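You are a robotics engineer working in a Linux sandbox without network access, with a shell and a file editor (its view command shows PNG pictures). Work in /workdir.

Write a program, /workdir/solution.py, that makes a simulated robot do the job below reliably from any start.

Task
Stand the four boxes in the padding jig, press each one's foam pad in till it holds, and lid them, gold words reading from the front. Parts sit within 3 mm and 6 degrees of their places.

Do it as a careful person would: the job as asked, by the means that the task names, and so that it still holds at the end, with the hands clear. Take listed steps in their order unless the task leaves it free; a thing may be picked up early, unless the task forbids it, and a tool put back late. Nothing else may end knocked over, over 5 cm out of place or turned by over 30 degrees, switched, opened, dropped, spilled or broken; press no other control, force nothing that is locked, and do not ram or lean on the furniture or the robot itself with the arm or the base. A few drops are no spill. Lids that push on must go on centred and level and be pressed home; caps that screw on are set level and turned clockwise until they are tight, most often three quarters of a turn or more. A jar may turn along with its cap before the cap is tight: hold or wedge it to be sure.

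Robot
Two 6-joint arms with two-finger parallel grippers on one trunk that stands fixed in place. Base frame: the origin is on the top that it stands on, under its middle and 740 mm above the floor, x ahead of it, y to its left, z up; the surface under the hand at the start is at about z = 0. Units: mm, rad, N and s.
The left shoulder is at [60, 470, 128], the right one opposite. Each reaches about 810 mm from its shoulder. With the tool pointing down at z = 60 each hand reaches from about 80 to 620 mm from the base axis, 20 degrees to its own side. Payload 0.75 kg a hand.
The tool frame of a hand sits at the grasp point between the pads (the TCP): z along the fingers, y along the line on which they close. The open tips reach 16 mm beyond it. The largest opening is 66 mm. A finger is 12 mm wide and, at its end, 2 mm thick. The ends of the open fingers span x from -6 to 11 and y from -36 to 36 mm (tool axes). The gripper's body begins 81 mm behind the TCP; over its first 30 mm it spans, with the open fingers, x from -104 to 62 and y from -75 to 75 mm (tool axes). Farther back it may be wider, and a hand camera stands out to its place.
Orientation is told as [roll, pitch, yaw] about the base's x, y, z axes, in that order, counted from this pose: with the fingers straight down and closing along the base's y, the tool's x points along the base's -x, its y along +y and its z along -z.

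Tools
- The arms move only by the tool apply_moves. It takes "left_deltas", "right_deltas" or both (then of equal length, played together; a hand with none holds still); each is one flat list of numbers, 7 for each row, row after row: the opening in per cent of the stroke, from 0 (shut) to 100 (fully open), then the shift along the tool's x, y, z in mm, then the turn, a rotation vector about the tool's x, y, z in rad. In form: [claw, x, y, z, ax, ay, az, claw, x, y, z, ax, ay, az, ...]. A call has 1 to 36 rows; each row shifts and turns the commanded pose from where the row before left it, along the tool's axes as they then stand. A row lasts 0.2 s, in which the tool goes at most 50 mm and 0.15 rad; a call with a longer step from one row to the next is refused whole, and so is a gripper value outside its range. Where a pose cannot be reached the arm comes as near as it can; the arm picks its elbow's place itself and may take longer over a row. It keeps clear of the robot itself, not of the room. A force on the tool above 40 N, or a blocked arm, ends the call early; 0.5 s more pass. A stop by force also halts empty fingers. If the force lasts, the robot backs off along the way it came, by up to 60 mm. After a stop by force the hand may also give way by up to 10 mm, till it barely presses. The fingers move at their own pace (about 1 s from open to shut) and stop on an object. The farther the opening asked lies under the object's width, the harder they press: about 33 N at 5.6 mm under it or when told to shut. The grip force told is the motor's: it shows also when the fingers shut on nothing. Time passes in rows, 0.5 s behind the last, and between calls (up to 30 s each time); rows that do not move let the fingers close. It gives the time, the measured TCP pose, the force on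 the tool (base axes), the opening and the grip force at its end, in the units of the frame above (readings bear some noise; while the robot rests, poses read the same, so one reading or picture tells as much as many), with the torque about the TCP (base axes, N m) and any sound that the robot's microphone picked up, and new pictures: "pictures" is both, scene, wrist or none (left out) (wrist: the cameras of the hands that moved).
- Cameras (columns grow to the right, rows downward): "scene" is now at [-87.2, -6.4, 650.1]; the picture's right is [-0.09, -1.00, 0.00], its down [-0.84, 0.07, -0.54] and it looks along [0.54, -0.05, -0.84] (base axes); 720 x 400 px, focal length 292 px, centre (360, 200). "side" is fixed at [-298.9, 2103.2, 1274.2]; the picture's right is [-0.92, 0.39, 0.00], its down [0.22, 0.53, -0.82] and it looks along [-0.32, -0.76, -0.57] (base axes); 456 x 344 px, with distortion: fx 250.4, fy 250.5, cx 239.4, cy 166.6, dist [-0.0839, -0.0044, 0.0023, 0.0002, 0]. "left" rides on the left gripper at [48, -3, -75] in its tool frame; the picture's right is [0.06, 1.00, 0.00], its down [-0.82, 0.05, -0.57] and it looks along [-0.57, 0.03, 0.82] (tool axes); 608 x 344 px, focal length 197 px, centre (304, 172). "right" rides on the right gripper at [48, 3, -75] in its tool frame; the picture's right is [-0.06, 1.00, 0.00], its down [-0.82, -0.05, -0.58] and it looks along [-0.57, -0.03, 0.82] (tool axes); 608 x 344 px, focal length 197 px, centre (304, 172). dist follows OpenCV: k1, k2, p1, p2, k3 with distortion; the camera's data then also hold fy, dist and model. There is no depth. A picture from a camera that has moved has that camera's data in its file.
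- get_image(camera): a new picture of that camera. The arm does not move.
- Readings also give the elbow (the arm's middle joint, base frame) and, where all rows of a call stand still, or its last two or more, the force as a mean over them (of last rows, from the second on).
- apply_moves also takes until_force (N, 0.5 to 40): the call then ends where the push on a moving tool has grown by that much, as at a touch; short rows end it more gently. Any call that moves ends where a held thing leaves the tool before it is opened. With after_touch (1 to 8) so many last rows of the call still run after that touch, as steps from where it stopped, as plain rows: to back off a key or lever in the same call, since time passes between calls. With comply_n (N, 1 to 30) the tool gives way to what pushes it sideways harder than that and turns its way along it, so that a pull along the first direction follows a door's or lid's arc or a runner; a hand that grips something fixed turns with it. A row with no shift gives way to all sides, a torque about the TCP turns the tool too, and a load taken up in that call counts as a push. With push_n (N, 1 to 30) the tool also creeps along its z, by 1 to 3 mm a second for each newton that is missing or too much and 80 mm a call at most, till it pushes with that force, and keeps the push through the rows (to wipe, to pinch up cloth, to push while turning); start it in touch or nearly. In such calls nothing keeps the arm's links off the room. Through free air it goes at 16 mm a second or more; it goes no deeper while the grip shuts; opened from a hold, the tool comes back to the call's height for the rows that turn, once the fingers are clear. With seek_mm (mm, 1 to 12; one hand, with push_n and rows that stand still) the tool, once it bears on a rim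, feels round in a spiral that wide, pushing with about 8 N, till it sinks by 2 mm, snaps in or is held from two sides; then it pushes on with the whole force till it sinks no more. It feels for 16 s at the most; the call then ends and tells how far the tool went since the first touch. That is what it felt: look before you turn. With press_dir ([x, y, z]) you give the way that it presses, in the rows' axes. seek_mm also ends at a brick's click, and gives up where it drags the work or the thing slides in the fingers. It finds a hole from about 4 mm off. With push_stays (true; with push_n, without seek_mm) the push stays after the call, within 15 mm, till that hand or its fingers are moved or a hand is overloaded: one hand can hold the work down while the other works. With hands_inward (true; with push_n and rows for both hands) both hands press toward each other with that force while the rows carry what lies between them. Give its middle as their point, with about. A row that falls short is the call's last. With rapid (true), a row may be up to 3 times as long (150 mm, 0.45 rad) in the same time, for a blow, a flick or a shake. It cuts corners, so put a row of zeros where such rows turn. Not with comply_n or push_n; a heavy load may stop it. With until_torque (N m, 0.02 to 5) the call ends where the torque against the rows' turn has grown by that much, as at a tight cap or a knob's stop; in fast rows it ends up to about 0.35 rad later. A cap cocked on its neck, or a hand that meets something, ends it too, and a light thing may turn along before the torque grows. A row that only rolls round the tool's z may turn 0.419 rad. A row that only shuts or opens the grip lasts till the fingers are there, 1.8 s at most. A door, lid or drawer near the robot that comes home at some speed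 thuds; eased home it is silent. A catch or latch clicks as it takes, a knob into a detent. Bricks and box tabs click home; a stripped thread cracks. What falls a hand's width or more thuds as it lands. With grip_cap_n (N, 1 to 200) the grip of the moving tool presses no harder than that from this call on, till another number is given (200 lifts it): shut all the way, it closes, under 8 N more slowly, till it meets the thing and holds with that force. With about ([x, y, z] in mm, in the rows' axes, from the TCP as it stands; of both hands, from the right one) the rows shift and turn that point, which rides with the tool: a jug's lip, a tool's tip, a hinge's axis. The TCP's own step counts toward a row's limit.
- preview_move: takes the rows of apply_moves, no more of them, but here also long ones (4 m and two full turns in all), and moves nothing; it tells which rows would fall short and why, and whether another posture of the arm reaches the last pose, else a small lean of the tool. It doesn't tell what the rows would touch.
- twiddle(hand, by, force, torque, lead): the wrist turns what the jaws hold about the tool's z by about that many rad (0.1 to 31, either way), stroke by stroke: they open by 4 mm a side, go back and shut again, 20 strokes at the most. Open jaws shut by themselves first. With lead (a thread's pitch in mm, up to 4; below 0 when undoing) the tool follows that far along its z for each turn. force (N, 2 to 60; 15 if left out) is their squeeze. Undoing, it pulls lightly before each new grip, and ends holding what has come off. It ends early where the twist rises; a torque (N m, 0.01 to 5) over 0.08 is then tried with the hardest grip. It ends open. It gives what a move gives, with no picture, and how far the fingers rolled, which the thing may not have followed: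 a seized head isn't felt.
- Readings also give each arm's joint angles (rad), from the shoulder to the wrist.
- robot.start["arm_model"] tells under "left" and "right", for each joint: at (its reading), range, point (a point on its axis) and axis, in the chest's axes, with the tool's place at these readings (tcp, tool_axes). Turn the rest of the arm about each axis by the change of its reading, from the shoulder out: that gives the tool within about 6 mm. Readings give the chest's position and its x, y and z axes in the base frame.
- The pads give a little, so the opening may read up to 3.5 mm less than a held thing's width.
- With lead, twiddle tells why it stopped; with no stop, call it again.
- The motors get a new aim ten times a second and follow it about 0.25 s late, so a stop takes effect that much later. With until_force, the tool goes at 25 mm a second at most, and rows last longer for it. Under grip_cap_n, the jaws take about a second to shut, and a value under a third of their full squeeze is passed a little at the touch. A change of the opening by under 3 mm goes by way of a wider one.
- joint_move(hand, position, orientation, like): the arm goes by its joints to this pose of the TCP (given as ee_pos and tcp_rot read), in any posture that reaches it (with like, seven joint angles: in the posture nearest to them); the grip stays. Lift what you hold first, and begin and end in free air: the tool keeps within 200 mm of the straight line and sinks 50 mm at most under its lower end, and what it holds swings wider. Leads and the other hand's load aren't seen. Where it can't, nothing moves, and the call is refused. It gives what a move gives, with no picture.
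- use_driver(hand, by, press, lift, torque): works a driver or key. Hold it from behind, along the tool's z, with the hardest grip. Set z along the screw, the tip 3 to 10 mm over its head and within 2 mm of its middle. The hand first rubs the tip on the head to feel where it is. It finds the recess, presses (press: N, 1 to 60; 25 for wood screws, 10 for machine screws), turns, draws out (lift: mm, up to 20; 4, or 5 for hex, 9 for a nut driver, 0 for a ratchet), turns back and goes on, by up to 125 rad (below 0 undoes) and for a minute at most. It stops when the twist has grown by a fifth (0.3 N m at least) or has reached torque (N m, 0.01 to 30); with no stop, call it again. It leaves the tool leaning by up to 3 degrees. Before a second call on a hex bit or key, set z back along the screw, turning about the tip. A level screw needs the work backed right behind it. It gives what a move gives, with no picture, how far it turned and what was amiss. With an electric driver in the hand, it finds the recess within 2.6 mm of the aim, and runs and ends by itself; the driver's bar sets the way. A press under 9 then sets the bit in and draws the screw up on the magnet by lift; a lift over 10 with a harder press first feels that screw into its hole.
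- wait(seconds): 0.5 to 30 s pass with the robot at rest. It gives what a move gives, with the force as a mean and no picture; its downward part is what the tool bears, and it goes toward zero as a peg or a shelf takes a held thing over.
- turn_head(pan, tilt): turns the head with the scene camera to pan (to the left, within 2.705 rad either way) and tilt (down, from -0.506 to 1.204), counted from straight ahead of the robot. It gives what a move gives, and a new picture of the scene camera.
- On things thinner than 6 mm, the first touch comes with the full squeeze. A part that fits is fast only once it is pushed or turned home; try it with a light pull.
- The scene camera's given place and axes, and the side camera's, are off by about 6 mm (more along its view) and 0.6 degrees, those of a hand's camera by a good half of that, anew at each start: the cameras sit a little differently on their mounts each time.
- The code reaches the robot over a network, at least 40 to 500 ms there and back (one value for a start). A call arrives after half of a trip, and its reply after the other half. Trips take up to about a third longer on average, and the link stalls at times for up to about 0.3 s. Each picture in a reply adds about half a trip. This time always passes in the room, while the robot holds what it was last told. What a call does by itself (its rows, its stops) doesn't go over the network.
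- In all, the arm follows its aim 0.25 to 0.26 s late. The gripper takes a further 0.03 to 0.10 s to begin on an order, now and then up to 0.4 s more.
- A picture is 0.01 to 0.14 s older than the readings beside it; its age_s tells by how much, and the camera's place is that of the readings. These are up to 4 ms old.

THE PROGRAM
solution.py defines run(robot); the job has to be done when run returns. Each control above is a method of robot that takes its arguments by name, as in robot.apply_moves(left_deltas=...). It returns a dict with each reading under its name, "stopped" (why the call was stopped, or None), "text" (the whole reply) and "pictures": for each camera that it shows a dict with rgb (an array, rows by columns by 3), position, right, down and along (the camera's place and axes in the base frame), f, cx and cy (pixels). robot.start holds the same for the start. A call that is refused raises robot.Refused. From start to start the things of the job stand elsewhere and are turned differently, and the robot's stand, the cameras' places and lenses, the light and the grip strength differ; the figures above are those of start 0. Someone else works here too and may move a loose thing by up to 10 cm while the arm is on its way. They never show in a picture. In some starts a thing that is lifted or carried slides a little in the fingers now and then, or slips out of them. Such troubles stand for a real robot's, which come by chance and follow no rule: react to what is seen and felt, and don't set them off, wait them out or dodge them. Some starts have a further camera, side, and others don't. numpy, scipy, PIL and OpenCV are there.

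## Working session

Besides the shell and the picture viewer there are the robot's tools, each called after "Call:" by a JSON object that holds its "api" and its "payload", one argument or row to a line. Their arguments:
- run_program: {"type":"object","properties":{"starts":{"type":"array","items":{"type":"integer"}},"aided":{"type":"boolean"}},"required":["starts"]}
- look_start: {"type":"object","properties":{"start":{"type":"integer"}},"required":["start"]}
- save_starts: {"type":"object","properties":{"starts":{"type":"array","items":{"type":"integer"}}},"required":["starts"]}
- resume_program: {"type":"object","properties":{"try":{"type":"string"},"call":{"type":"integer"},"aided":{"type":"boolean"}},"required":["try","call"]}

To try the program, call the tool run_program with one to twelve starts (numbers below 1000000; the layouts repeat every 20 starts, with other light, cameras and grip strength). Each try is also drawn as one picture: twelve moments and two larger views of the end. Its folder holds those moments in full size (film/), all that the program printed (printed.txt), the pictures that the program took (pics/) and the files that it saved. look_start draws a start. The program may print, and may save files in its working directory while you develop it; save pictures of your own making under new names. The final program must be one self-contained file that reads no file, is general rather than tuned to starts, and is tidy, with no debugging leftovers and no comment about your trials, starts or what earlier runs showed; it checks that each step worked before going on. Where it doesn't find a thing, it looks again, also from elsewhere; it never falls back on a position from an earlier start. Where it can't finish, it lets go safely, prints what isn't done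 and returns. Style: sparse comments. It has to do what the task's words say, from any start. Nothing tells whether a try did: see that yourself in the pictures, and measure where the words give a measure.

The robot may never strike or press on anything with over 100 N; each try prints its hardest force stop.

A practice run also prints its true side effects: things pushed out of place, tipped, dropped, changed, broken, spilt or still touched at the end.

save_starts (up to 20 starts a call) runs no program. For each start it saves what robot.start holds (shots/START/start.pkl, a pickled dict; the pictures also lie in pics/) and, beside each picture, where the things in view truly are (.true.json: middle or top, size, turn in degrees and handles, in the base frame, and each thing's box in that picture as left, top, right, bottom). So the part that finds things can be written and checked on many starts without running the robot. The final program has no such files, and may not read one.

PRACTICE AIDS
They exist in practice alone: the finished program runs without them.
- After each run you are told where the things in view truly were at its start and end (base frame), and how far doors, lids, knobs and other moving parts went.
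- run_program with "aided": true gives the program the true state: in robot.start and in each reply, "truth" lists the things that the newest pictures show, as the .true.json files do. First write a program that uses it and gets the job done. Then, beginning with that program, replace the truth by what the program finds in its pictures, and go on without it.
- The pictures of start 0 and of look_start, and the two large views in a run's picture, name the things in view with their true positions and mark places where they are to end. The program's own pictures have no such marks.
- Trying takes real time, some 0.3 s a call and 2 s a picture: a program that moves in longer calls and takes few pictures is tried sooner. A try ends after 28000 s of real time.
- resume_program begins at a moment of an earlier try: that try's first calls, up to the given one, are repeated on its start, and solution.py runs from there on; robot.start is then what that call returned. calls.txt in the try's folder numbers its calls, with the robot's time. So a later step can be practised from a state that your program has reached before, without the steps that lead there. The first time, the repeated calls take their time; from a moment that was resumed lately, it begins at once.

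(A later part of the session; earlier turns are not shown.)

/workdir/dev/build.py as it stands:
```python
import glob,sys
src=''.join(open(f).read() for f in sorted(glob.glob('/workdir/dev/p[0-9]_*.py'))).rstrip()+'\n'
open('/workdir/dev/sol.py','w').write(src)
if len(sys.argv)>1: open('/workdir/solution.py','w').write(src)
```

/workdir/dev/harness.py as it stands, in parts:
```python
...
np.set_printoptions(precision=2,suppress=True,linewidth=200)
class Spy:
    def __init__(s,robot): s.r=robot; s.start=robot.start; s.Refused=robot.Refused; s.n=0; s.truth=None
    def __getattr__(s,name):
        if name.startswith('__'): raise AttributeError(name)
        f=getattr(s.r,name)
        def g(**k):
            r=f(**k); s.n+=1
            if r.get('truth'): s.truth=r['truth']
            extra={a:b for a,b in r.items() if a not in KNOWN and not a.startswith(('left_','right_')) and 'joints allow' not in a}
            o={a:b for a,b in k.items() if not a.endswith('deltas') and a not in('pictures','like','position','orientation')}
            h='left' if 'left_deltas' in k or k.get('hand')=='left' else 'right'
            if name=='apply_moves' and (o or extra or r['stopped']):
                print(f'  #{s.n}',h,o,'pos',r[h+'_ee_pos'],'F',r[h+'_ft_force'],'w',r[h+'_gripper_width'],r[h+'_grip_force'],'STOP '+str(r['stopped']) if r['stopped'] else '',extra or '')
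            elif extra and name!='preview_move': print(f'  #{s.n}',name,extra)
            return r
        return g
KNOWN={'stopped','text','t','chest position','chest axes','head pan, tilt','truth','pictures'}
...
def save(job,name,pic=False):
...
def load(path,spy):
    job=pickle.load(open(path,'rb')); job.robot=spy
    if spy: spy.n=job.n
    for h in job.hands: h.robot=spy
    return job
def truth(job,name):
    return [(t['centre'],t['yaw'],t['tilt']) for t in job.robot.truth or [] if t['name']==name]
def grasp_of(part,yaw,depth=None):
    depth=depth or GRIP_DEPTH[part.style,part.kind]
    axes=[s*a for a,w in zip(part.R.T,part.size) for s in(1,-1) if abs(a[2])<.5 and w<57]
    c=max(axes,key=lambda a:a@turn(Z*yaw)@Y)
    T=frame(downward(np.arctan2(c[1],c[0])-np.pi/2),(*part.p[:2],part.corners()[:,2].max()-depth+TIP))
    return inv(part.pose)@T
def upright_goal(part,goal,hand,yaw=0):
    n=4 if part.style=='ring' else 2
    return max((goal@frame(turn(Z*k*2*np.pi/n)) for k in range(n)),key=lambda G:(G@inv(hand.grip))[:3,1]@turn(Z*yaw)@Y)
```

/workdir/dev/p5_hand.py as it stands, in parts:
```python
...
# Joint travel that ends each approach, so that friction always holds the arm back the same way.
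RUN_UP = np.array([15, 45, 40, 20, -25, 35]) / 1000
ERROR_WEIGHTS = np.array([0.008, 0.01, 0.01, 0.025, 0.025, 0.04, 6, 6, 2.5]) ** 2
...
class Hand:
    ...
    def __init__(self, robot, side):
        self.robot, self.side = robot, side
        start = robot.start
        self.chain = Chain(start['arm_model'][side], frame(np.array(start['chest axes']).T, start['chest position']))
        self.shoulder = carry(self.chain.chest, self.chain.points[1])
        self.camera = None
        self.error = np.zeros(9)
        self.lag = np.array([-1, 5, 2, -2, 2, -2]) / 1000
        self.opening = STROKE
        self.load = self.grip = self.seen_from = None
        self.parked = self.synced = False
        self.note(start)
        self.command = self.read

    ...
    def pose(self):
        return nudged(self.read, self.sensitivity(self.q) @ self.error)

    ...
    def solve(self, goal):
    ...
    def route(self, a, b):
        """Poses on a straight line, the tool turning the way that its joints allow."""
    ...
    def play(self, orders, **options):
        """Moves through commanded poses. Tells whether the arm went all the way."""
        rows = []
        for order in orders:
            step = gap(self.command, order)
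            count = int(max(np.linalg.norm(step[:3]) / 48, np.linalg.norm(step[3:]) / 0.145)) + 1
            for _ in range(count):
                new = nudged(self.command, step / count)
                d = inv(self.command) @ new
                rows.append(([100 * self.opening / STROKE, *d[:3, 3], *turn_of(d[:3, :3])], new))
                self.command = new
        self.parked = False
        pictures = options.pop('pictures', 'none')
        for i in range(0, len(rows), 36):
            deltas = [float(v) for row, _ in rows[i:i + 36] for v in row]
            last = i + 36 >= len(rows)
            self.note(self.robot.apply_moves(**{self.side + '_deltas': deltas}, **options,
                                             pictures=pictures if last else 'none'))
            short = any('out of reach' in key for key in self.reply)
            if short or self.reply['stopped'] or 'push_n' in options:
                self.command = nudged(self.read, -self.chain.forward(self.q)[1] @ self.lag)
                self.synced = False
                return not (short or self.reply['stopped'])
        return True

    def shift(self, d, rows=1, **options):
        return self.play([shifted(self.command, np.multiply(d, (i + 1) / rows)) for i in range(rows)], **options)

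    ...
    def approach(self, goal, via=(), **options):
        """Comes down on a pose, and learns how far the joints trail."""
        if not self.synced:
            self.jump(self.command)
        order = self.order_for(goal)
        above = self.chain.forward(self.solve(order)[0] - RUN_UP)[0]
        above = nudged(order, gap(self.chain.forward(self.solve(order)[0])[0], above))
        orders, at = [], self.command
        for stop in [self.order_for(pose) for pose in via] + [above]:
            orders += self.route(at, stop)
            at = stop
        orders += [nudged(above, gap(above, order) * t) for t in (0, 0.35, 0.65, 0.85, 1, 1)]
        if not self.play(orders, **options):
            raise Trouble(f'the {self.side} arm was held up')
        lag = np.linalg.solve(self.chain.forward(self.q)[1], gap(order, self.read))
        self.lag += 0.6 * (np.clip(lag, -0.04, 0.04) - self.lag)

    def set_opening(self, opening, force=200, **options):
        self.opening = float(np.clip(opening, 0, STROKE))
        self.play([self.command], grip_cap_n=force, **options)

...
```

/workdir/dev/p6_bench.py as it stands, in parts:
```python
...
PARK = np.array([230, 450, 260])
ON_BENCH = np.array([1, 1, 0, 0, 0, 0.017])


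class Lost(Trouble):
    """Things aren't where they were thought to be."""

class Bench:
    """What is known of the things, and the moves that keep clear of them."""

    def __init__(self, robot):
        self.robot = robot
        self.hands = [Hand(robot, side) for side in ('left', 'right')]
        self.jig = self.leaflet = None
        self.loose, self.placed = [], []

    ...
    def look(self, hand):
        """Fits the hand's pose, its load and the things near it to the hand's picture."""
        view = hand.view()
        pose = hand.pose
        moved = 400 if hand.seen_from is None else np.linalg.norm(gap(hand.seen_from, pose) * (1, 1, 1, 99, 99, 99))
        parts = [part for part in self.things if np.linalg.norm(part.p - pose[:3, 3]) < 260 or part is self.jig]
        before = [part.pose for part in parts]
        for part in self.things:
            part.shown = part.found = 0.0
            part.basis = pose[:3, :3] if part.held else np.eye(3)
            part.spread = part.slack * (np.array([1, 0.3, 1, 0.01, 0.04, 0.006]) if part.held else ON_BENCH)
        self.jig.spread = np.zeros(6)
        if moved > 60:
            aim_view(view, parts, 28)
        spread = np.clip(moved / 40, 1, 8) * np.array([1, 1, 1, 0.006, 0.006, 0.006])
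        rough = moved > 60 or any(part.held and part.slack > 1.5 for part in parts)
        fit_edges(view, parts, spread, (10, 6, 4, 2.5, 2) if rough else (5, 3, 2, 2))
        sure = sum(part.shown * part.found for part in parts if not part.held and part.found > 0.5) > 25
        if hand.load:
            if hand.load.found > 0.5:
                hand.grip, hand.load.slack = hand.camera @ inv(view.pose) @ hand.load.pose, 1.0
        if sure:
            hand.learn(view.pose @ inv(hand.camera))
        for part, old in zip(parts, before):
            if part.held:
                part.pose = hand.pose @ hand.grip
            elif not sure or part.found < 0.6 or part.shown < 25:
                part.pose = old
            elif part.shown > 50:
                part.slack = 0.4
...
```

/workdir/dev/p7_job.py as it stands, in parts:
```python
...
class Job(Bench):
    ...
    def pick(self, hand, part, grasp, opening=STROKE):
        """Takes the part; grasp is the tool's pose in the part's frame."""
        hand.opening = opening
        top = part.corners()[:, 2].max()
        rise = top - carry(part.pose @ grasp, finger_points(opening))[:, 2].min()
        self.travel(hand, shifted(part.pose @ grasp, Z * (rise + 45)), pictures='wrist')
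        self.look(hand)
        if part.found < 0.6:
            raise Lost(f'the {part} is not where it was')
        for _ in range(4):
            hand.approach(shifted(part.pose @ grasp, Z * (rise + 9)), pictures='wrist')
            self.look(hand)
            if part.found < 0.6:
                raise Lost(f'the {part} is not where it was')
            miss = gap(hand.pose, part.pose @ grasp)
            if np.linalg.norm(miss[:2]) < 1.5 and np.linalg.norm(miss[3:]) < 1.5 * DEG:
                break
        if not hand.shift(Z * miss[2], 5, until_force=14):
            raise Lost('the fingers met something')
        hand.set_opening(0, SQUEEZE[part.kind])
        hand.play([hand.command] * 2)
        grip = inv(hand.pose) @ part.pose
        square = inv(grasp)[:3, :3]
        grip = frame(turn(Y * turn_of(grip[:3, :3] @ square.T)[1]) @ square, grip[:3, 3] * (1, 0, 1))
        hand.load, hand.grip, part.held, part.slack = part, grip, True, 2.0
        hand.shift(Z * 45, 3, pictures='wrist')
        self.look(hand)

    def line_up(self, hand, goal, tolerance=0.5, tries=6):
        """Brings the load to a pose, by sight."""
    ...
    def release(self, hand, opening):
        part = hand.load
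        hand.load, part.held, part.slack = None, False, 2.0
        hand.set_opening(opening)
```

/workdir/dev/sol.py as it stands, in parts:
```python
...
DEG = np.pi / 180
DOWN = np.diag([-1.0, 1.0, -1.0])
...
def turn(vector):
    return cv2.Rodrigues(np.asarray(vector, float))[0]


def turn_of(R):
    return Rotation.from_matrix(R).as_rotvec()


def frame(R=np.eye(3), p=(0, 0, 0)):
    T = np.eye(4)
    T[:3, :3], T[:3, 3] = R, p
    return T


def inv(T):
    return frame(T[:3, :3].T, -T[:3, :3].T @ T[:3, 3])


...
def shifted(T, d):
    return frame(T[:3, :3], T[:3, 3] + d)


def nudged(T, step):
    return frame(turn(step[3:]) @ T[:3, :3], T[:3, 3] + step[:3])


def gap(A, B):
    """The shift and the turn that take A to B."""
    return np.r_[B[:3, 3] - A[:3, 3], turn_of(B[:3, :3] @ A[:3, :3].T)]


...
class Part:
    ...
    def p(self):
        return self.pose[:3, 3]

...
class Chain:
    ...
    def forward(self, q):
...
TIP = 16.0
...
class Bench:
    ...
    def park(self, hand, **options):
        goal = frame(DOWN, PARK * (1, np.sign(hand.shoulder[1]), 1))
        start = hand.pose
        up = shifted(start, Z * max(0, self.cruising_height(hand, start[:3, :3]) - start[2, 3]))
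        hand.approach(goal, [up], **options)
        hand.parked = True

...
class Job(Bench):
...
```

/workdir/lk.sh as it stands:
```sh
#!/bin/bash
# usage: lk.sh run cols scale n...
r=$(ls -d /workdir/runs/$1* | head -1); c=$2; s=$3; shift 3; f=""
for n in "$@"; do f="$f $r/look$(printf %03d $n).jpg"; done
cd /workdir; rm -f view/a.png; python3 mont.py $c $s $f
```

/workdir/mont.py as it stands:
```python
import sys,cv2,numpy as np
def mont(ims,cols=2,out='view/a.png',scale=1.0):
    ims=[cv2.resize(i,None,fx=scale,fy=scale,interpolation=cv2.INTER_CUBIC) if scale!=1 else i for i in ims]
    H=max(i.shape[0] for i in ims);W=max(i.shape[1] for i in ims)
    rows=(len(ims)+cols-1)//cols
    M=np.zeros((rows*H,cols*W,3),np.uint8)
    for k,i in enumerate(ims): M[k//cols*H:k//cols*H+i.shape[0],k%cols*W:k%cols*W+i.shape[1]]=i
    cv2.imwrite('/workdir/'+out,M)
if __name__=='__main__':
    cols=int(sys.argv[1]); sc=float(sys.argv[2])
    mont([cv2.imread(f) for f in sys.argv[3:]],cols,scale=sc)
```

View /workdir/view/a.png

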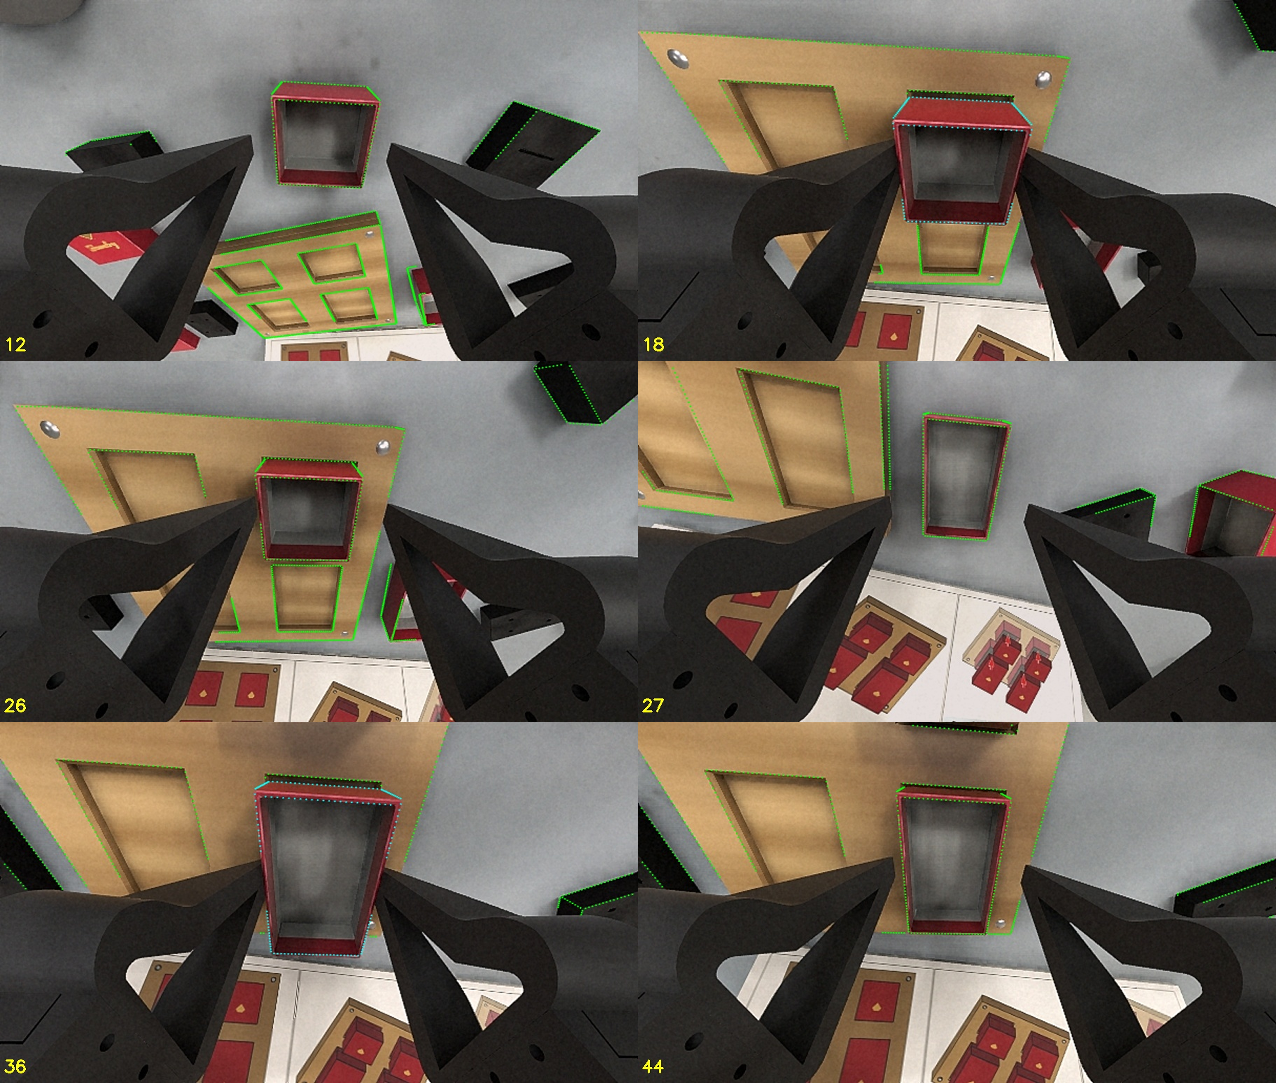

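```bash
cd /workdir/dev; python3 - <<'EOF'
s=open('harness.py').read()
s=s.replace("class Spy:","""import builtins
def print(*a,**k):
    if os.path.basename(os.path.dirname(os.getcwd()))=='runs' or QUIET[0]:
        with open('log.txt','a') as f: builtins.print(*a,file=f,**k)
    else: builtins.print(*a,**k)
QUIET=[False]
sol.print=print
class Spy:""").replace("def __init__(s,robot): s.r=robot;","def __init__(s,robot): QUIET[0]=True; s.r=robot;")
open('harness.py','w').write(s)
s=open('p6_bench.py').read()
s=s.replace("""        before = [part.pose for part in parts]
""","""        if hand.load:
            hand.load.pose = pose @ squared(hand.grip)
        before = [part.pose for part in parts]
""")
s=s.replace("""            part.spread = part.slack * (np.array([1, 0.3, 1, 0.01, 0.04, 0.006]) if part.held else ON_BENCH)
""","""            part.spread = IN_HAND + part.slack * SLIDING if part.held else part.slack * ON_BENCH
""")
s=s.replace("""ON_BENCH = np.array([1, 1, 0, 0, 0, 0.017])
""","""ON_BENCH = np.array([1, 1, 0, 0, 0, 0.017])
IN_HAND = np.array([0, 0.3, 0, 0.003, 0, 0.004])
SLIDING = np.array([1, 0, 1, 0, 0.04, 0])
""")
s=s.replace("""class Bench:""","""def squared(grip):
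    \"\"\"The nearest pose in which a part lies flat between the fingers.\"\"\"
    across = grip[:3, np.argmax(abs(grip[1, :3]))]
    return frame(turn(np.cross(across * np.sign(across[1]), Y)) @ grip[:3, :3], grip[:3, 3] * (1, 0, 1))


class Bench:""")
open('p6_bench.py','w').write(s)
s=open('p7_job.py').read()
s=s.replace("""        grip = inv(hand.pose) @ part.pose
        square = inv(grasp)[:3, :3]
        grip = frame(turn(Y * turn_of(grip[:3, :3] @ square.T)[1]) @ square, grip[:3, 3] * (1, 0, 1))
        hand.load, hand.grip, part.held, part.slack = part, grip, True, 2.0
""","""        hand.load, hand.grip, part.held, part.slack = part, squared(inv(hand.pose) @ part.pose), True, 2.0
""")
open('p7_job.py','w').write(s)
EOF
python3 build.py; cat > ../solution.py <<'EOF'
import sys; sys.path.insert(0,'/workdir/dev')
from harness import *
def run(robot):
    spy=Spy(robot); job=load('/workdir/runs/009_start0/s2earring.pkl',spy)
    h=job.hands[0]
    box=job.placed[0]
    pad=max([p for p in job.loose if str(p)=='ring pad'],key=lambda p:p.p[1])
    job.pick(h,pad,grasp_of(pad,0),60)
    G0=upright_goal(pad,box.pose@frame(p=(0,0,17+9)),h); rel=inv(box.pose)@G0
    save(job,'s3')
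    for d in ([0,0],[0,1.5],[1.5,0],[0,-2.5],[0,0]):
        print('== offset',d,job.line_up(h,lambda:shifted(box.pose@rel,[*d,4]),.4))
        for i in range(5):
            h.shift(-Z*2.5,1,pictures='wrist'); box.slack=1; job.look(h); print('down',gap(box.pose@rel,pad.pose)[:3],h.reply['left_ft_force'],box.p)
    save(job,'s4')
    job.release(h,56); h.shift(Z*45,3,pictures='wrist'); job.look(h); print(truth(job,'ring pad'),truth(job,'ring box'))
    save(job,'s5')
    h.set_opening(0)
    h.approach(frame(DOWN,box.p+Z*(17+TIP+8)),pictures='wrist'); job.look(h)
    for i in range(12):
        h.shift(-Z*3,1,pictures='wrist'); print('press',h.pose[:3,3]-TIP*Z,h.reply['left_ft_force'],truth(job,'ring pad'))
        if h.reply['left_ft_force'][2]>25: break
    h.shift(Z*60,3,pictures='wrist'); job.look(h); print(truth(job,'ring pad'),truth(job,'ring box'))
    save(job,'s6')
EOF
```

```text
(no output)
```

Call:
{"api": "resume_program", "payload": {
  "try": "009_start0",
  "call": 44,
  "aided": true
}}

```text
start 0: the program crashed; ended at 197 s after 46 calls; force stops 0; side effects: none; picture: runs/010_start0/film.png
truly, at the start (base frame, mm): ring box middle [138.0, 111.0, 17.0], turned -109.0 degrees; ring box lid middle [176.0, -97.0, 10.0], turned 91.0 degrees; ring box middle [235.0, 388.0, 17.0], turned -81.0 degrees; ring box lid middle [148.0, -273.0, 10.0], turned 0.0 degrees; earring box middle [362.0, 189.0, 14.0], turned -86.0 degrees; earring box lid middle [393.0, -210.0, 8.0], turned -91.0 degrees; earring box middle [365.0, 413.0, 25.0], turned 113.0 degrees; earring box lid middle [368.0, -337.0, 8.0], turned 115.0 degrees; ring pad middle [185.0, 234.0, 9.0], turned -121.0 degrees; ring pad middle [130.0, -26.0, 9.0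], turned -97.0 degrees; earring pad middle [387.0, 314.0, 8.0], turned 30.0 degrees; earring pad middle [361.0, -114.0, 8.0], turned -91.0 degrees; leaflet middle [567.0, 129.0, 133.0], turned -98.0 degrees; clamp frame middle [334.0, 538.0, 16.0], turned 0.0 degrees; frame rest middle [334.0, 538.0, 6.0], turned -90.0 degrees
truly, at the end (base frame, mm): ring box middle [270.0, 84.0, 26.0], turned -90.0 degrees; ring box lid middle [176.0, -97.0, 10.0], turned 91.0 degrees; ring box middle [235.0, 388.0, 17.0], turned -81.0 degrees; ring box lid middle [148.0, -273.0, 10.0], turned 0.0 degrees; earring box middle [361.0, 85.0, 23.0], turned -90.0 degrees; earring box lid middle [393.0, -210.0, 8.0], turned -91.0 degrees; earring box middle [365.0, 413.0, 25.0], turned 113.0 degrees; earring box lid middle [368.0, -337.0, 8.0], turned 115.0 degrees; ring pad middle [273.0, 84.0, 33.0], turned -91.0 degrees; ring pad middle [130.0, -26.0, 9.0], turned -97.0 degrees; earring pad middle [387.0, 314.0, 8.0], turned 30.0 degrees; earring pad middle [361.0, -114.0, 8.0], turned -91.0 degrees; leaflet middle [567.0, 129.0, 133.0], turned -98.0 degrees; long divider middle [249.0, -633.0, 19.0], turned 0.0 degrees; short divider middle [249.0, -665.0, 19.0], turned 0.0 degrees; divider holder middle [249.0, -665.0, 8.0], turned -90.0 degrees
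Traceback (most recent call last):
  File "solution.py", line 12, in run
    print('== offset',d,job.line_up(h,lambda:shifted(box.pose@rel,[*d,4]),.4))
                        ~~~~~~~~~~~^^^^^^^^^^^^^^^^^^^^^^^^^^^^^^^^^^^^^^^^^^
  File "/workdir/dev/sol.py", line 1017, in line_up
    hand.approach(goal() @ inv(hand.grip), pictures='wrist')
    ~~~~~~~~~~~~~^^^^^^^^^^^^^^^^^^^^^^^^^^^^^^^^^^^^^^^^^^^
  File "/workdir/dev/sol.py", line 789, in approach
    raise Trouble(f'the {self.side} arm was held up')
sol.Trouble: the left arm was held up
```

```bash
cd /workdir; r=$(ls -d runs/* | tail -1); echo $r; grep -v "look#" $r/log.txt | cut -c1-200; grep "look#" $r/log.txt | head -8 | cut -c1-230
```

```text
runs/010_start0
  #47 left {'until_force': 14} pos [184.1, 232.8, 25.2] F [0.6, -0.2, 1.6] w 60.0 0.0  
  #48 left {'grip_cap_n': 6} pos [182.2, 233.3, 23.0] F [0.6, -0.4, 2.4] w 44.4 6.6  
saved s3 at call 50
== offset [0, 0] [-0.22 -0.02  0.63 -0.    0.   -0.  ]
down [ 0.06 -0.2   1.46] [0.2, -0.4, 1.2] [257.04  81.93  25.  ]
down [-0.01 -0.57 -0.31] [0.5, -0.3, 2.3] [257.04  81.93  25.  ]
down [-0.34  0.15 -3.42] [0.7, -1.3, 2.3] [257.04  81.93  25.  ]
down [-0.49  0.23 -5.55] [0.5, -1.0, 1.4] [257.04  81.93  25.  ]
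down [-0.76  0.39 -7.36] [1.1, -1.2, 1.9] [257.04  81.93  25.  ]
== offset [0, 1.5] [ 0.72 -0.27  1.06 -0.   -0.01 -0.  ]
down [-0.8   1.66  1.81] [-0.1, -0.6, 1.0] [256.86  82.17  25.  ]
down [-0.86  1.53 -0.27] [0.5, -0.4, 1.7] [256.86  82.17  25.  ]
down [-0.61  1.19 -1.85] [-0.4, -1.0, 2.3] [256.86  82.17  25.  ]
down [-0.48  1.01 -4.68] [-0.6, 0.3, 1.0] [256.86  82.17  25.  ]
down [-0.54  0.8  -7.11] [0.8, 0.8, 3.2] [256.86  82.17  25.  ]
== offset [1.5, 0] [-0.25  0.19 -0.31  0.    0.    0.01]
down [ 1.77 -0.57  2.37] [-0.5, -0.4, 1.6] [256.93  82.88  25.  ]
down [ 1.58  0.37 -0.63] [0.0, 0.6, 1.2] [256.53  82.76  25.  ]
down [ 1.04  0.42 -2.53] [0.5, -0.4, 1.6] [256.98  82.64  25.  ]
down [ 0.77 -0.22 -5.26] [-0.1, -0.1, 0.9] [256.91  82.81  25.  ]
down [ 0.61 -0.54 -7.55] [-0.3, 0.4, 0.6] [256.57  82.81  25.  ]
  #90 left {} pos [265.7, 82.7, 69.1] F [-1.0, 2.0, 0.1] w 21.2 0.1 STOP stopped in row 9 (left hand): the held thing left the tool; the commanded pose is now the measured one {'stopped in row 9 (left
  look#45 l  at [176.47 234.44  81.57] d [0.48 1.61 1.79] [ 0.    0.36 -0.31] | jig:0.96/71 rbox:1.00/76 rpad:1.00/84 rbox:0.68/33 ebox:0.86/58
  look#46 l  at [175.29 233.58  42.86] d [-0.62 -0.43 -0.31] [-0.17  0.02 -0.11] | jig:0.94/73 rbox:1.00/51 rpad:1.00/94 rbox:0.64/38 ebox:0.82/61
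  look#50 l  at [171.57 236.7   63.29] d [0.51 0.04 0.3 ] [0.1  0.04 0.04] | jig:0.97/57 rbox:1.00/73 ebox:1.00/12 rpad*:1.00/72 rbox:0.49/20 ebox:0.85/61 | grip [-1.52  0.15 16.8 ] [-0.   -0.75 -0.01]
  look#51 l  at [252.71  78.98  82.68] d [-0.34 -1.39 -1.17] [-0.09 -0.44  0.29] | jig:1.00/198 rpad*:0.89/72 rbox:0.69/10 ebox:0.96/53 | grip [-1.46  0.16 16.62] [-0.   -0.6   0.01]
  look#52 l  at [256.9   81.81  71.9 ] d [ 0.18 -0.08 -0.26] [0.01 0.04 0.12] | jig:1.00/201 rpad*:0.78/72 rbox:0.77/35 ebox:0.95/80 | grip [-1.41  0.17 16.67] [-0.01 -0.39  0.  ]
  look#53 l  at [254.9   82.12  69.75] d [-0.13 -0.   -0.04] [0.   0.05 0.01] | jig:1.00/199 rpad*:0.95/73 rbox:0.55/10 ebox:0.98/82 | grip [-0.84  0.11 16.11] [-0.    0.19 -0.01]
  look#54 l  at [256.58  81.49  72.2 ] d [ 0.18 -0.24  0.07] [-0.01 -0.06 -0.04] | jig:1.00/201 rpad*:0.70/72 rbox:0.83/37 ebox:0.96/78 | grip [-1.32  0.16 16.53] [-0.01 -0.13  0.01]
  look#55 l  at [255.9   81.74  71.05] d [-0.07  0.16 -0.07] [0.08 0.04 0.06] | jig:1.00/200 rpad*:0.88/72 rbox:0.78/35 ebox:0.96/80 | grip [-1.42  0.17 16.68] [-0.01 -0.35  0.01]
```

```bash
cd /workdir; r=runs/010_start0; grep "look#" $r/log.txt | tail -9 | cut -c1-230; ls $r/pics | tail -3; ./lk.sh 010 2 0.7 50 55 82 86 88 89; cp view/a.png view/b.png; ls $r/film
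```

```text
  look#81 l  at [256.87  83.05  66.94] d [-0.04 -0.06 -0.  ] [-0.01 -0.01  0.  ] | jig:1.00/200 rpad*:0.75/72 rbox:0.75/37 ebox:0.93/84 | grip [-1.33  0.15 16.56] [-0.01 -0.57 -0.  ]
  look#82 l  at [256.8   82.99  65.03] d [-0.16  0.14  0.1 ] [ 0.02  0.02 -0.01] | jig:1.00/200 rpad*:0.95/50 rbox:0.81/36 ebox:0.94/85 | grip [-1.31  0.15 16.54] [-0.01 -0.4  -0.01]
  look#83 l  at [256.56  82.48  62.19] d [ 0.06 -0.3   0.06] [ 0.04 -0.    0.01] | jig:1.00/198 rpad*:0.97/49 rbox:0.74/36 ebox:0.93/89 | grip [-1.24  0.14 16.45] [-0.   -0.32 -0.02]
  look#84 l  at [256.14  82.13  59.87] d [-0.02  0.16 -0.23] [0.03 0.01 0.  ] | jig:1.00/198 rpad*:0.98/48 rbox:0.72/37 ebox:0.96/91 | grip [-1.2   0.14 16.41] [-0.   -0.27 -0.02]
  look#85 l  at [254.31  80.26  84.65] d [0.31 0.03 0.17] [-0.01 -0.07  0.08] | jig:1.00/199 epad:1.00/9 rpad*:0.74/72 rbox:0.82/35 ebox:1.00/51 | grip [-1.45  0.16 16.64] [-0.   -0.71 -0.01]
  look#86 l  at [255.49  79.23  70.36] d [-0.33  0.13 -0.31] [-0.02  0.09  0.01] | jig:1.00/199 rpad*:0.79/72 rbox:0.88/12 ebox:0.89/81 | grip [-1.27  0.17 16.5 ] [-0.   -0.46 -0.02]
  look#87 l  at [257.86  80.85  72.73] d [ 0.27 -0.27  0.31] [-0.05 -0.09 -0.02] | jig:1.00/201 epad:1.00/8 rpad*:0.69/72 rbox:0.84/37 ebox:0.93/79 | grip [-1.39  0.18 16.6 ] [-0.   -0.53 -0.01]
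  look#88 l  at [255.23  79.    72.3 ] d [-0.32  0.12 -0.06] [ 0.03  0.1  -0.06] | jig:1.00/200 rpad*:0.80/72 rbox:0.91/12 ebox:0.85/80 | grip [-1.42  0.19 16.64] [-0.   -0.59 -0.02]
  look#89 l  at [256.23  80.26  72.62] d [0.28 0.07 0.02] [ 0.02 -0.11  0.04] | jig:1.00/200 rpad*:0.85/72 rbox:0.82/35 ebox:0.85/79 | grip [-1.44  0.19 16.71] [-0.   -0.7  -0.01]
115_left.png
116_left.json
116_left.png
00_0s.png
01_16s.png
02_37s.png
03_51s.png
04_73s.png
05_83s.png
06_103s.png
07_116s.png
08_139s.png
09_156s.png
10_185s.png
11_197s.png
```

View /workdir/view/b.png

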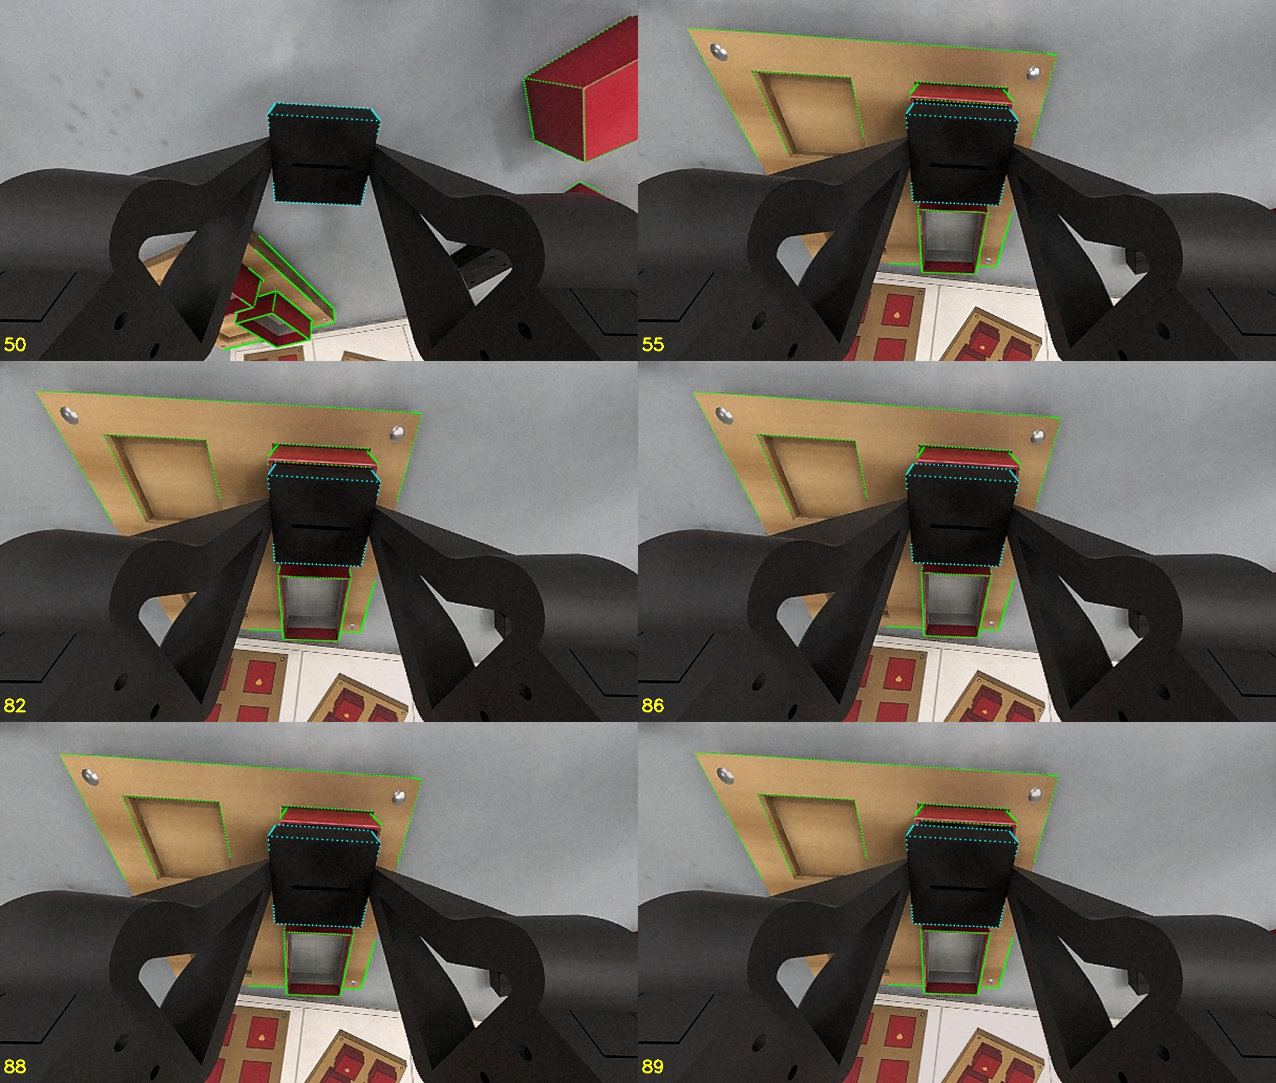

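```bash
cd /workdir; cat > solution.py <<'EOF'
import sys; sys.path.insert(0,'/workdir/dev')
from harness import *
def run(robot):
    spy=Spy(robot); job=Job(spy)
    for h in job.hands: job.park(h)
    h=job.hands[0]; rng=np.random.default_rng(0)
    for base in ([355,-5,90],[260,85,90]):
        h.approach(frame(DOWN,base))
        for name,amp,ts in (('now',[15,45,40,20,-25,35],(0,.35,.65,.85,1,1)),('fast',[15,45,40,20,-25,35],(0,1,1)),('two',[15,45,40,20,-25,35],(0,0,.5,1,1)),
                            ('bigfast',[30,45,40,30,-30,45],(0,1,1)),('big2',[30,45,40,30,-30,45],(0,.5,1,1)),('big4',[30,45,40,30,-30,45],(0,.25,.5,.75,1,1)),('slow',[15,45,40,20,-25,35],(0,.3,.5,.6,.7,.75,.8,.85,.9,.95,1,1))):
            E=[];Q=[];D=[]
            for i in range(9):
                G=frame(turn(Z*rng.uniform(-1,1)*DEG)@DOWN,np.add(base,rng.uniform(-2,2,3)))
                q=h.solve(G)[0]; J=h.chain.forward(q)[1]; above=nudged(G,-J@np.array(amp)/1000)
                h.play(h.route(h.command,above)+[nudged(above,gap(above,G)*t) for t in ts])
                e=gap(G,h.read); E.append(e*(1,1,1,57,57,57)); Q.append(np.linalg.solve(J,e)*1e3)
                if i>2:
                    h.shift(-Z*10,2); D.append((gap(h.command,h.read)-e)*(1,1,1,57,57,57))
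            print(name.ljust(8),'sd',np.std(E,0),'q mean',np.mean(Q,0).round(),'sd',np.std(Q,0).round(1),'down',np.mean(D,0)[:3],np.std(D,0)[:3])
EOF
```

```text
(no output)
```

Call:
{"api": "run_program", "payload": {
  "starts": [6],
  "aided": true
}}

```text
start 6: the program ran to its end; ended at 412 s after 216 calls; force stops 0; side effects: none; picture: runs/011_start6/film.png
truly, at the start (base frame, mm): 
truly, at the end (base frame, mm):
```

```bash
cd /workdir; r=$(ls -d runs/* | tail -1); cat $r/log.txt | cut -c1-220
```

```text
now      sd [0.73 0.45 1.34 0.16 0.07 0.05] q mean [-2.  5. 10. -3. -2. -3.] sd [1.4 3.6 6.7 0.7 4.  1.7] down [ 0.05 -0.35  2.  ] [0.21 0.51 1.19]
fast     sd [1.18 1.11 1.71 0.17 0.1  0.11] q mean [-1.  4. 15. -2. -4. -4.] sd [2.4 4.7 8.5 0.9 4.4 3.5] down [ 0.02 -0.17  1.07] [0.27 0.55 2.31]
two      sd [0.49 0.42 1.06 0.12 0.02 0.12] q mean [-2.  0. 14. -2. -2. -4.] sd [1.  2.9 4.8 1.1 3.3 2.2] down [-0.07  0.02  0.28] [0.17 0.43 1.13]
bigfast  sd [0.97 0.86 2.15 0.17 0.08 0.09] q mean [ 1.  4. 10. -3.  1. -5.] sd [ 2.   4.1 12.3  1.7  7.9  2.3] down [ 0.18 -0.25  1.42] [0.27 0.5  2.68]
big2     sd [0.78 0.72 1.37 0.12 0.09 0.12] q mean [-0.  4.  8. -4.  2. -4.] sd [1.3 5.  8.4 1.5 4.  2. ] down [-0.03 -0.03 -0.18] [0.31 0.5  1.4 ]
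big4     sd [0.47 0.48 0.67 0.13 0.08 0.12] q mean [-1.  2.  7. -4.  2. -4.] sd [1.3 2.7 4.2 1.7 2.8 2.9] down [-0.32  0.3  -0.82] [0.32 0.46 0.93]
slow     sd [0.52 0.46 1.12 0.11 0.17 0.09] q mean [-1.  3. 20. -3. -6. -2.] sd [1.3 2.4 5.6 2.4 4.5 1.9] down [-0.1  -0.15  0.7 ] [0.24 0.43 1.23]
now      sd [0.77 0.52 0.51 0.09 0.08 0.08] q mean [ 1.  1. 12. -3. -5.  2.] sd [1.4 2.8 4.3 1.2 3.3 2.3] down [-0.1  -0.3   0.68] [0.29 0.61 0.54]
fast     sd [0.92 0.45 0.82 0.08 0.16 0.09] q mean [ 2.  3.  8. -2. -3.  2.] sd [2.5 2.9 3.6 2.5 2.3 3.2] down [-0.28  0.32 -0.07] [0.19 0.32 0.59]
two      sd [0.52 0.91 0.62 0.05 0.1  0.11] q mean [ 1.  1. 11. -2. -4.  1.] sd [1.5 2.5 4.3 1.4 2.3 3. ] down [-0.37  0.    0.38] [0.35 0.31 0.38]
bigfast  sd [0.75 0.58 0.92 0.11 0.1  0.1 ] q mean [ 1. -0. 11. -0. -2. -4.] sd [1.6 1.8 4.8 1.5 4.8 3.3] down [ 0.13 -0.27  0.15] [0.07 0.25 0.75]
big2     sd [0.62 0.8  0.73 0.11 0.09 0.08] q mean [ 1.  2. 10. -2. -2. -2.] sd [1.8 3.1 4.5 1.7 3.6 2.1] down [ 0.05 -0.02  0.43] [0.15 0.28 0.7 ]
big4     sd [0.49 0.45 0.19 0.14 0.09 0.12] q mean [ 1.  3.  6. -3.  2. -1.] sd [0.7 2.4 3.7 1.9 3.3 2.5] down [-0.43  0.02  0.17] [0.38 0.58 0.47]
slow     sd [0.58 1.03 0.59 0.14 0.1  0.16] q mean [-0. -4. 14.  1.  1. -3.] sd [1.8 2.7 2.8 1.4 3.1 3.6] down [-0.15  0.15  0.85] [0.26 0.64 0.53]
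```

```bash
cd /workdir/dev; tail -3 ../runs/010_start0/calls.txt; python3 - <<'EOF'
s=open('p5_hand.py').read()
s=s.replace("[15, 45, 40, 20, -25, 35]","[30, 45, 40, 30, -30, 45]").replace("(0, 0.35, 0.65, 0.85, 1, 1)","(0, 0.25, 0.5, 0.75, 1, 1)")
s=s.replace("np.array([-1, 5, 2, -2, 2, -2]) / 1000","np.array([0, 3, 6, -3, 2, -2]) / 1000").replace("self.lag += 0.6 *","self.lag += 0.35 *")
s=s.replace("self.command = nudged(self.read, -self.chain.forward(self.q)[1] @ self.lag)","self.command = self.read")
open('p5_hand.py','w').write(s)
s=open('harness.py').read()
s=s.replace("extra={a:b for a,b in r.items() if a not in KNOWN and","extra={a:b for a,b in r.items() if a not in KNOWN and not a.startswith('stopped') and")
open('harness.py','w').write(s)
EOF
python3 build.py; cat > ../solution.py <<'EOF'
import sys; sys.path.insert(0,'/workdir/dev')
from harness import *
def run(robot):
    spy=Spy(robot); job=load('/workdir/runs/010_start0/look084.pkl',spy)
    h=job.hands[0]; pad=h.load
    box=job.placed[0]
    job.release(h,56); job.loose.remove(pad); h.shift(Z*45,3,pictures='wrist'); job.look(h); print(truth(job,'ring pad'),truth(job,'ring box'))
    h.set_opening(0)
    h.approach(frame(DOWN,box.p+Z*(17+TIP+8)),pictures='wrist'); job.look(h)
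    for i in range(12):
        h.shift(-Z*3,1,pictures='wrist'); print('press',h.pose[:3,3]-TIP*Z,h.reply['left_ft_force'],truth(job,'ring pad'))
        if h.reply['left_ft_force'][2]>22: break
    print(h.reply['text'])
    h.shift(Z*60,3,pictures='wrist'); job.look(h); print(truth(job,'ring pad'),truth(job,'ring box'))
    save(job,'s6')
    h=job.hands[1]
    lid=max([p for p in job.loose if str(p)=='ring lid'],key=lambda p:p.p[1])
    job.pick(h,lid,grasp_of(lid,0))
    G0=upright_goal(lid,box.pose@frame(p=(0,0,17+10)),h); rel=inv(box.pose)@G0
    save(job,'s7')
    for d in ([0,0],[0,1.5],[1.5,0],[0,-2.5],[0,0]):
        print('== offset',d,job.line_up(h,lambda:shifted(box.pose@rel,[*d,4]),.7,4))
        for i in range(5):
            h.shift(-Z*2.5,1,pictures='wrist'); job.look(h); print('down',gap(box.pose@rel,lid.pose)[:3],h.reply['right_ft_force'],box.p,truth(job,'ring box lid')[:1],truth(job,'ring box')[:1])
EOF
```

```text
88 190.5 s apply_moves
89 193.3 s apply_moves
90 196.7 s apply_moves
```

Call:
{"api": "resume_program", "payload": {
  "try": "010_start0",
  "call": 84,
  "aided": true
}}

```text
start 0: the program crashed; ended at 226 s after 25 calls; force stops 0; side effects: sb ring lid1 is still touched; picture: runs/012_start0/film.png
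truly, at the start (base frame, mm): ring box middle [138.0, 111.0, 17.0], turned -109.0 degrees; ring box lid middle [176.0, -97.0, 10.0], turned 91.0 degrees; ring box middle [235.0, 388.0, 17.0], turned -81.0 degrees; ring box lid middle [148.0, -273.0, 10.0], turned 0.0 degrees; earring box middle [362.0, 189.0, 14.0], turned -86.0 degrees; earring box lid middle [393.0, -210.0, 8.0], turned -91.0 degrees; earring box middle [365.0, 413.0, 25.0], turned 113.0 degrees; earring box lid middle [368.0, -337.0, 8.0], turned 115.0 degrees; ring pad middle [185.0, 234.0, 9.0], turned -121.0 degrees; ring pad middle [130.0, -26.0, 9.0], turned -97.0 degrees; earring pad middle [387.0, 314.0, 8.0], turned 30.0 degrees; earring pad middle [361.0, -114.0, 8.0], turned -91.0 degrees; leaflet middle [567.0, 129.0, 133.0], turned -98.0 degrees; clamp frame middle [334.0, 538.0, 16.0], turned 0.0 degrees; frame rest middle [334.0, 538.0, 6.0], turned -90.0 degrees
truly, at the end (base frame, mm): ring box middle [269.0, 86.0, 26.0], turned -90.0 degrees; ring box lid middle [265.0, 75.0, 79.0], turned 90.0 degrees; ring box middle [235.0, 388.0, 17.0], turned -81.0 degrees; ring box lid middle [148.0, -273.0, 10.0], turned 0.0 degrees; earring box middle [361.0, 85.0, 23.0], turned -90.0 degrees; earring box lid middle [393.0, -210.0, 8.0], turned -91.0 degrees; earring box middle [365.0, 413.0, 25.0], turned 113.0 degrees; earring box lid middle [368.0, -337.0, 8.0], turned 115.0 degrees; ring pad middle [269.0, 86.0, 20.0], turned -90.0 degrees; ring pad middle [130.0, -26.0, 9.0], turned -97.0 degrees; earring pad middle [387.0, 314.0, 8.0], turned 30.0 degrees; earring pad middle [361.0, -114.0, 8.0], turned -91.0 degrees; clamp frame middle [334.0, 538.0, 16.0], turned 0.0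 degrees; frame rest middle [334.0, 538.0, 6.0], turned -90.0 degrees; leaflet middle [567.0, 129.0, 133.0], turned -98.0 degrees; spacer middle [249.0, 630.0, 11.0], turned -86.0 degrees
Traceback (most recent call last):
  File "solution.py", line 22, in run
    print('== offset',d,job.line_up(h,lambda:shifted(box.pose@rel,[*d,4]),.7,4))
                        ~~~~~~~~~~~^^^^^^^^^^^^^^^^^^^^^^^^^^^^^^^^^^^^^^^^^^^^
  File "/workdir/dev/sol.py", line 1014, in line_up
    self.travel(hand, shifted(goal(), 14 * Z) @ inv(hand.grip), pictures='wrist')
    ~~~~~~~~~~~^^^^^^^^^^^^^^^^^^^^^^^^^^^^^^^^^^^^^^^^^^^^^^^^^^^^^^^^^^^^^^^^^^
  File "/workdir/dev/sol.py", line 894, in travel
    hand.approach(goal, via, **options)
    ~~~~~~~~~~~~~^^^^^^^^^^^^^^^^^^^^^^
  File "/workdir/dev/sol.py", line 789, in approach
    raise Trouble(f'the {self.side} arm was held up')
sol.Trouble: the right arm was held up
```

```bash
cd /workdir; r=$(ls -d runs/* | tail -1); echo $r; grep -v "look#" $r/log.txt | cut -c1-200 | grep -v "^right_\|^left_\|^chest"
```

```text
runs/012_start0
  #85 left {'grip_cap_n': 200} pos [266.2, 84.7, 56.9] F [0.7, 0.1, 3.2] w 55.4 0.1  
[([268.0, 86.0, 21.0], -90.0, 0), ([130.0, -26.0, 9.0], -97.0, 0)] [([269.0, 86.0, 26.0], -90.0, 0), ([235.0, 388.0, 17.0], -81.0, 180)]
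  #87 left {'grip_cap_n': 200} pos [264.5, 86.4, 87.2] F [0.8, -1.4, -0.7] w 0.0 18.1  
press [257.23  81.26  48.05] [0.9, -0.1, 0.7] [([268.0, 86.0, 21.0], -90.0, 0), ([130.0, -26.0, 9.0], -97.0, 0)]
press [256.65  81.96  44.34] [0.0, 0.4, 1.3] [([268.0, 86.0, 21.0], -90.0, 0), ([130.0, -26.0, 9.0], -97.0, 0)]
press [256.85  81.55  41.44] [0.4, -0.4, 0.6] [([268.0, 86.0, 21.0], -90.0, 0), ([130.0, -26.0, 9.0], -97.0, 0)]
press [256.56  81.64  38.74] [0.2, 0.4, 0.8] [([268.0, 86.0, 21.0], -90.0, 0), ([130.0, -26.0, 9.0], -97.0, 0)]
press [256.87  81.44  35.34] [0.6, -0.1, 1.1] [([268.0, 86.0, 21.0], -90.0, 0), ([130.0, -26.0, 9.0], -97.0, 0)]
press [257.07  81.03  32.82] [-0.3, -0.3, 0.7] [([268.0, 86.0, 21.0], -90.0, 0), ([130.0, -26.0, 9.0], -97.0, 0)]
  #95 left {} pos [266.6, 84.0, 44.4] F [1.3, -1.0, 1.4] w 0.0 17.6  {'heard': 'snap'}
press [256.68  81.43  30.62] [1.3, -1.0, 1.4] [([268.0, 86.0, 21.0], -90.0, 0), ([130.0, -26.0, 9.0], -97.0, 0)]
press [256.88  81.33  29.52] [-0.7, 1.5, 6.5] [([268.0, 86.0, 20.0], -90.0, 0), ([130.0, -26.0, 9.0], -97.0, 0)]
press [257.08  80.82  29.31] [-1.2, 3.1, 12.7] [([269.0, 85.0, 20.0], -90.0, 0), ([130.0, -26.0, 9.0], -97.0, 0)]
press [257.48  80.32  29.4 ] [-2.2, 4.8, 17.2] [([269.0, 84.0, 20.0], -90.0, 0), ([130.0, -26.0, 9.0], -97.0, 0)]
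press [257.78  80.02  29.3 ] [-3.3, 8.2, 20.9] [([269.0, 84.0, 20.0], -90.0, 0), ([130.0, -26.0, 9.0], -97.0, 0)]
press [257.88  80.02  29.19] [-3.2, 9.6, 29.4] [([270.0, 84.0, 20.0], -90.0, 0), ([130.0, -26.0, 9.0], -97.0, 0)]
t: 200.1
left joints allow a turn about the tool's z of: [4.189, -1.92]
head pan, tilt: [0.0, 1.049]
[([269.0, 86.0, 20.0], -90.0, 0), ([130.0, -26.0, 9.0], -97.0, 0)] [([269.0, 86.0, 26.0], -90.0, 0), ([235.0, 388.0, 17.0], -81.0, 180)]
saved s6 at call 101
  #105 right {'until_force': 14} pos [178.7, -96.1, 19.4] F [0.7, -0.2, 2.1] w 66.0 0.0  
  #106 right {'grip_cap_n': 14} pos [178.0, -97.5, 17.4] F [-0.3, 0.5, 2.4] w 54.5 12.6  
saved s7 at call 108
  #109 right {} pos [265.3, 73.2, 84.9] F [0.2, -2.4, -0.1] w 54.5 12.6  {'right hand out of reach, approached as far as the arm can': 'row 10 (row 10: the arm is stretched; short by 13.0 mm and 0.0 r
```

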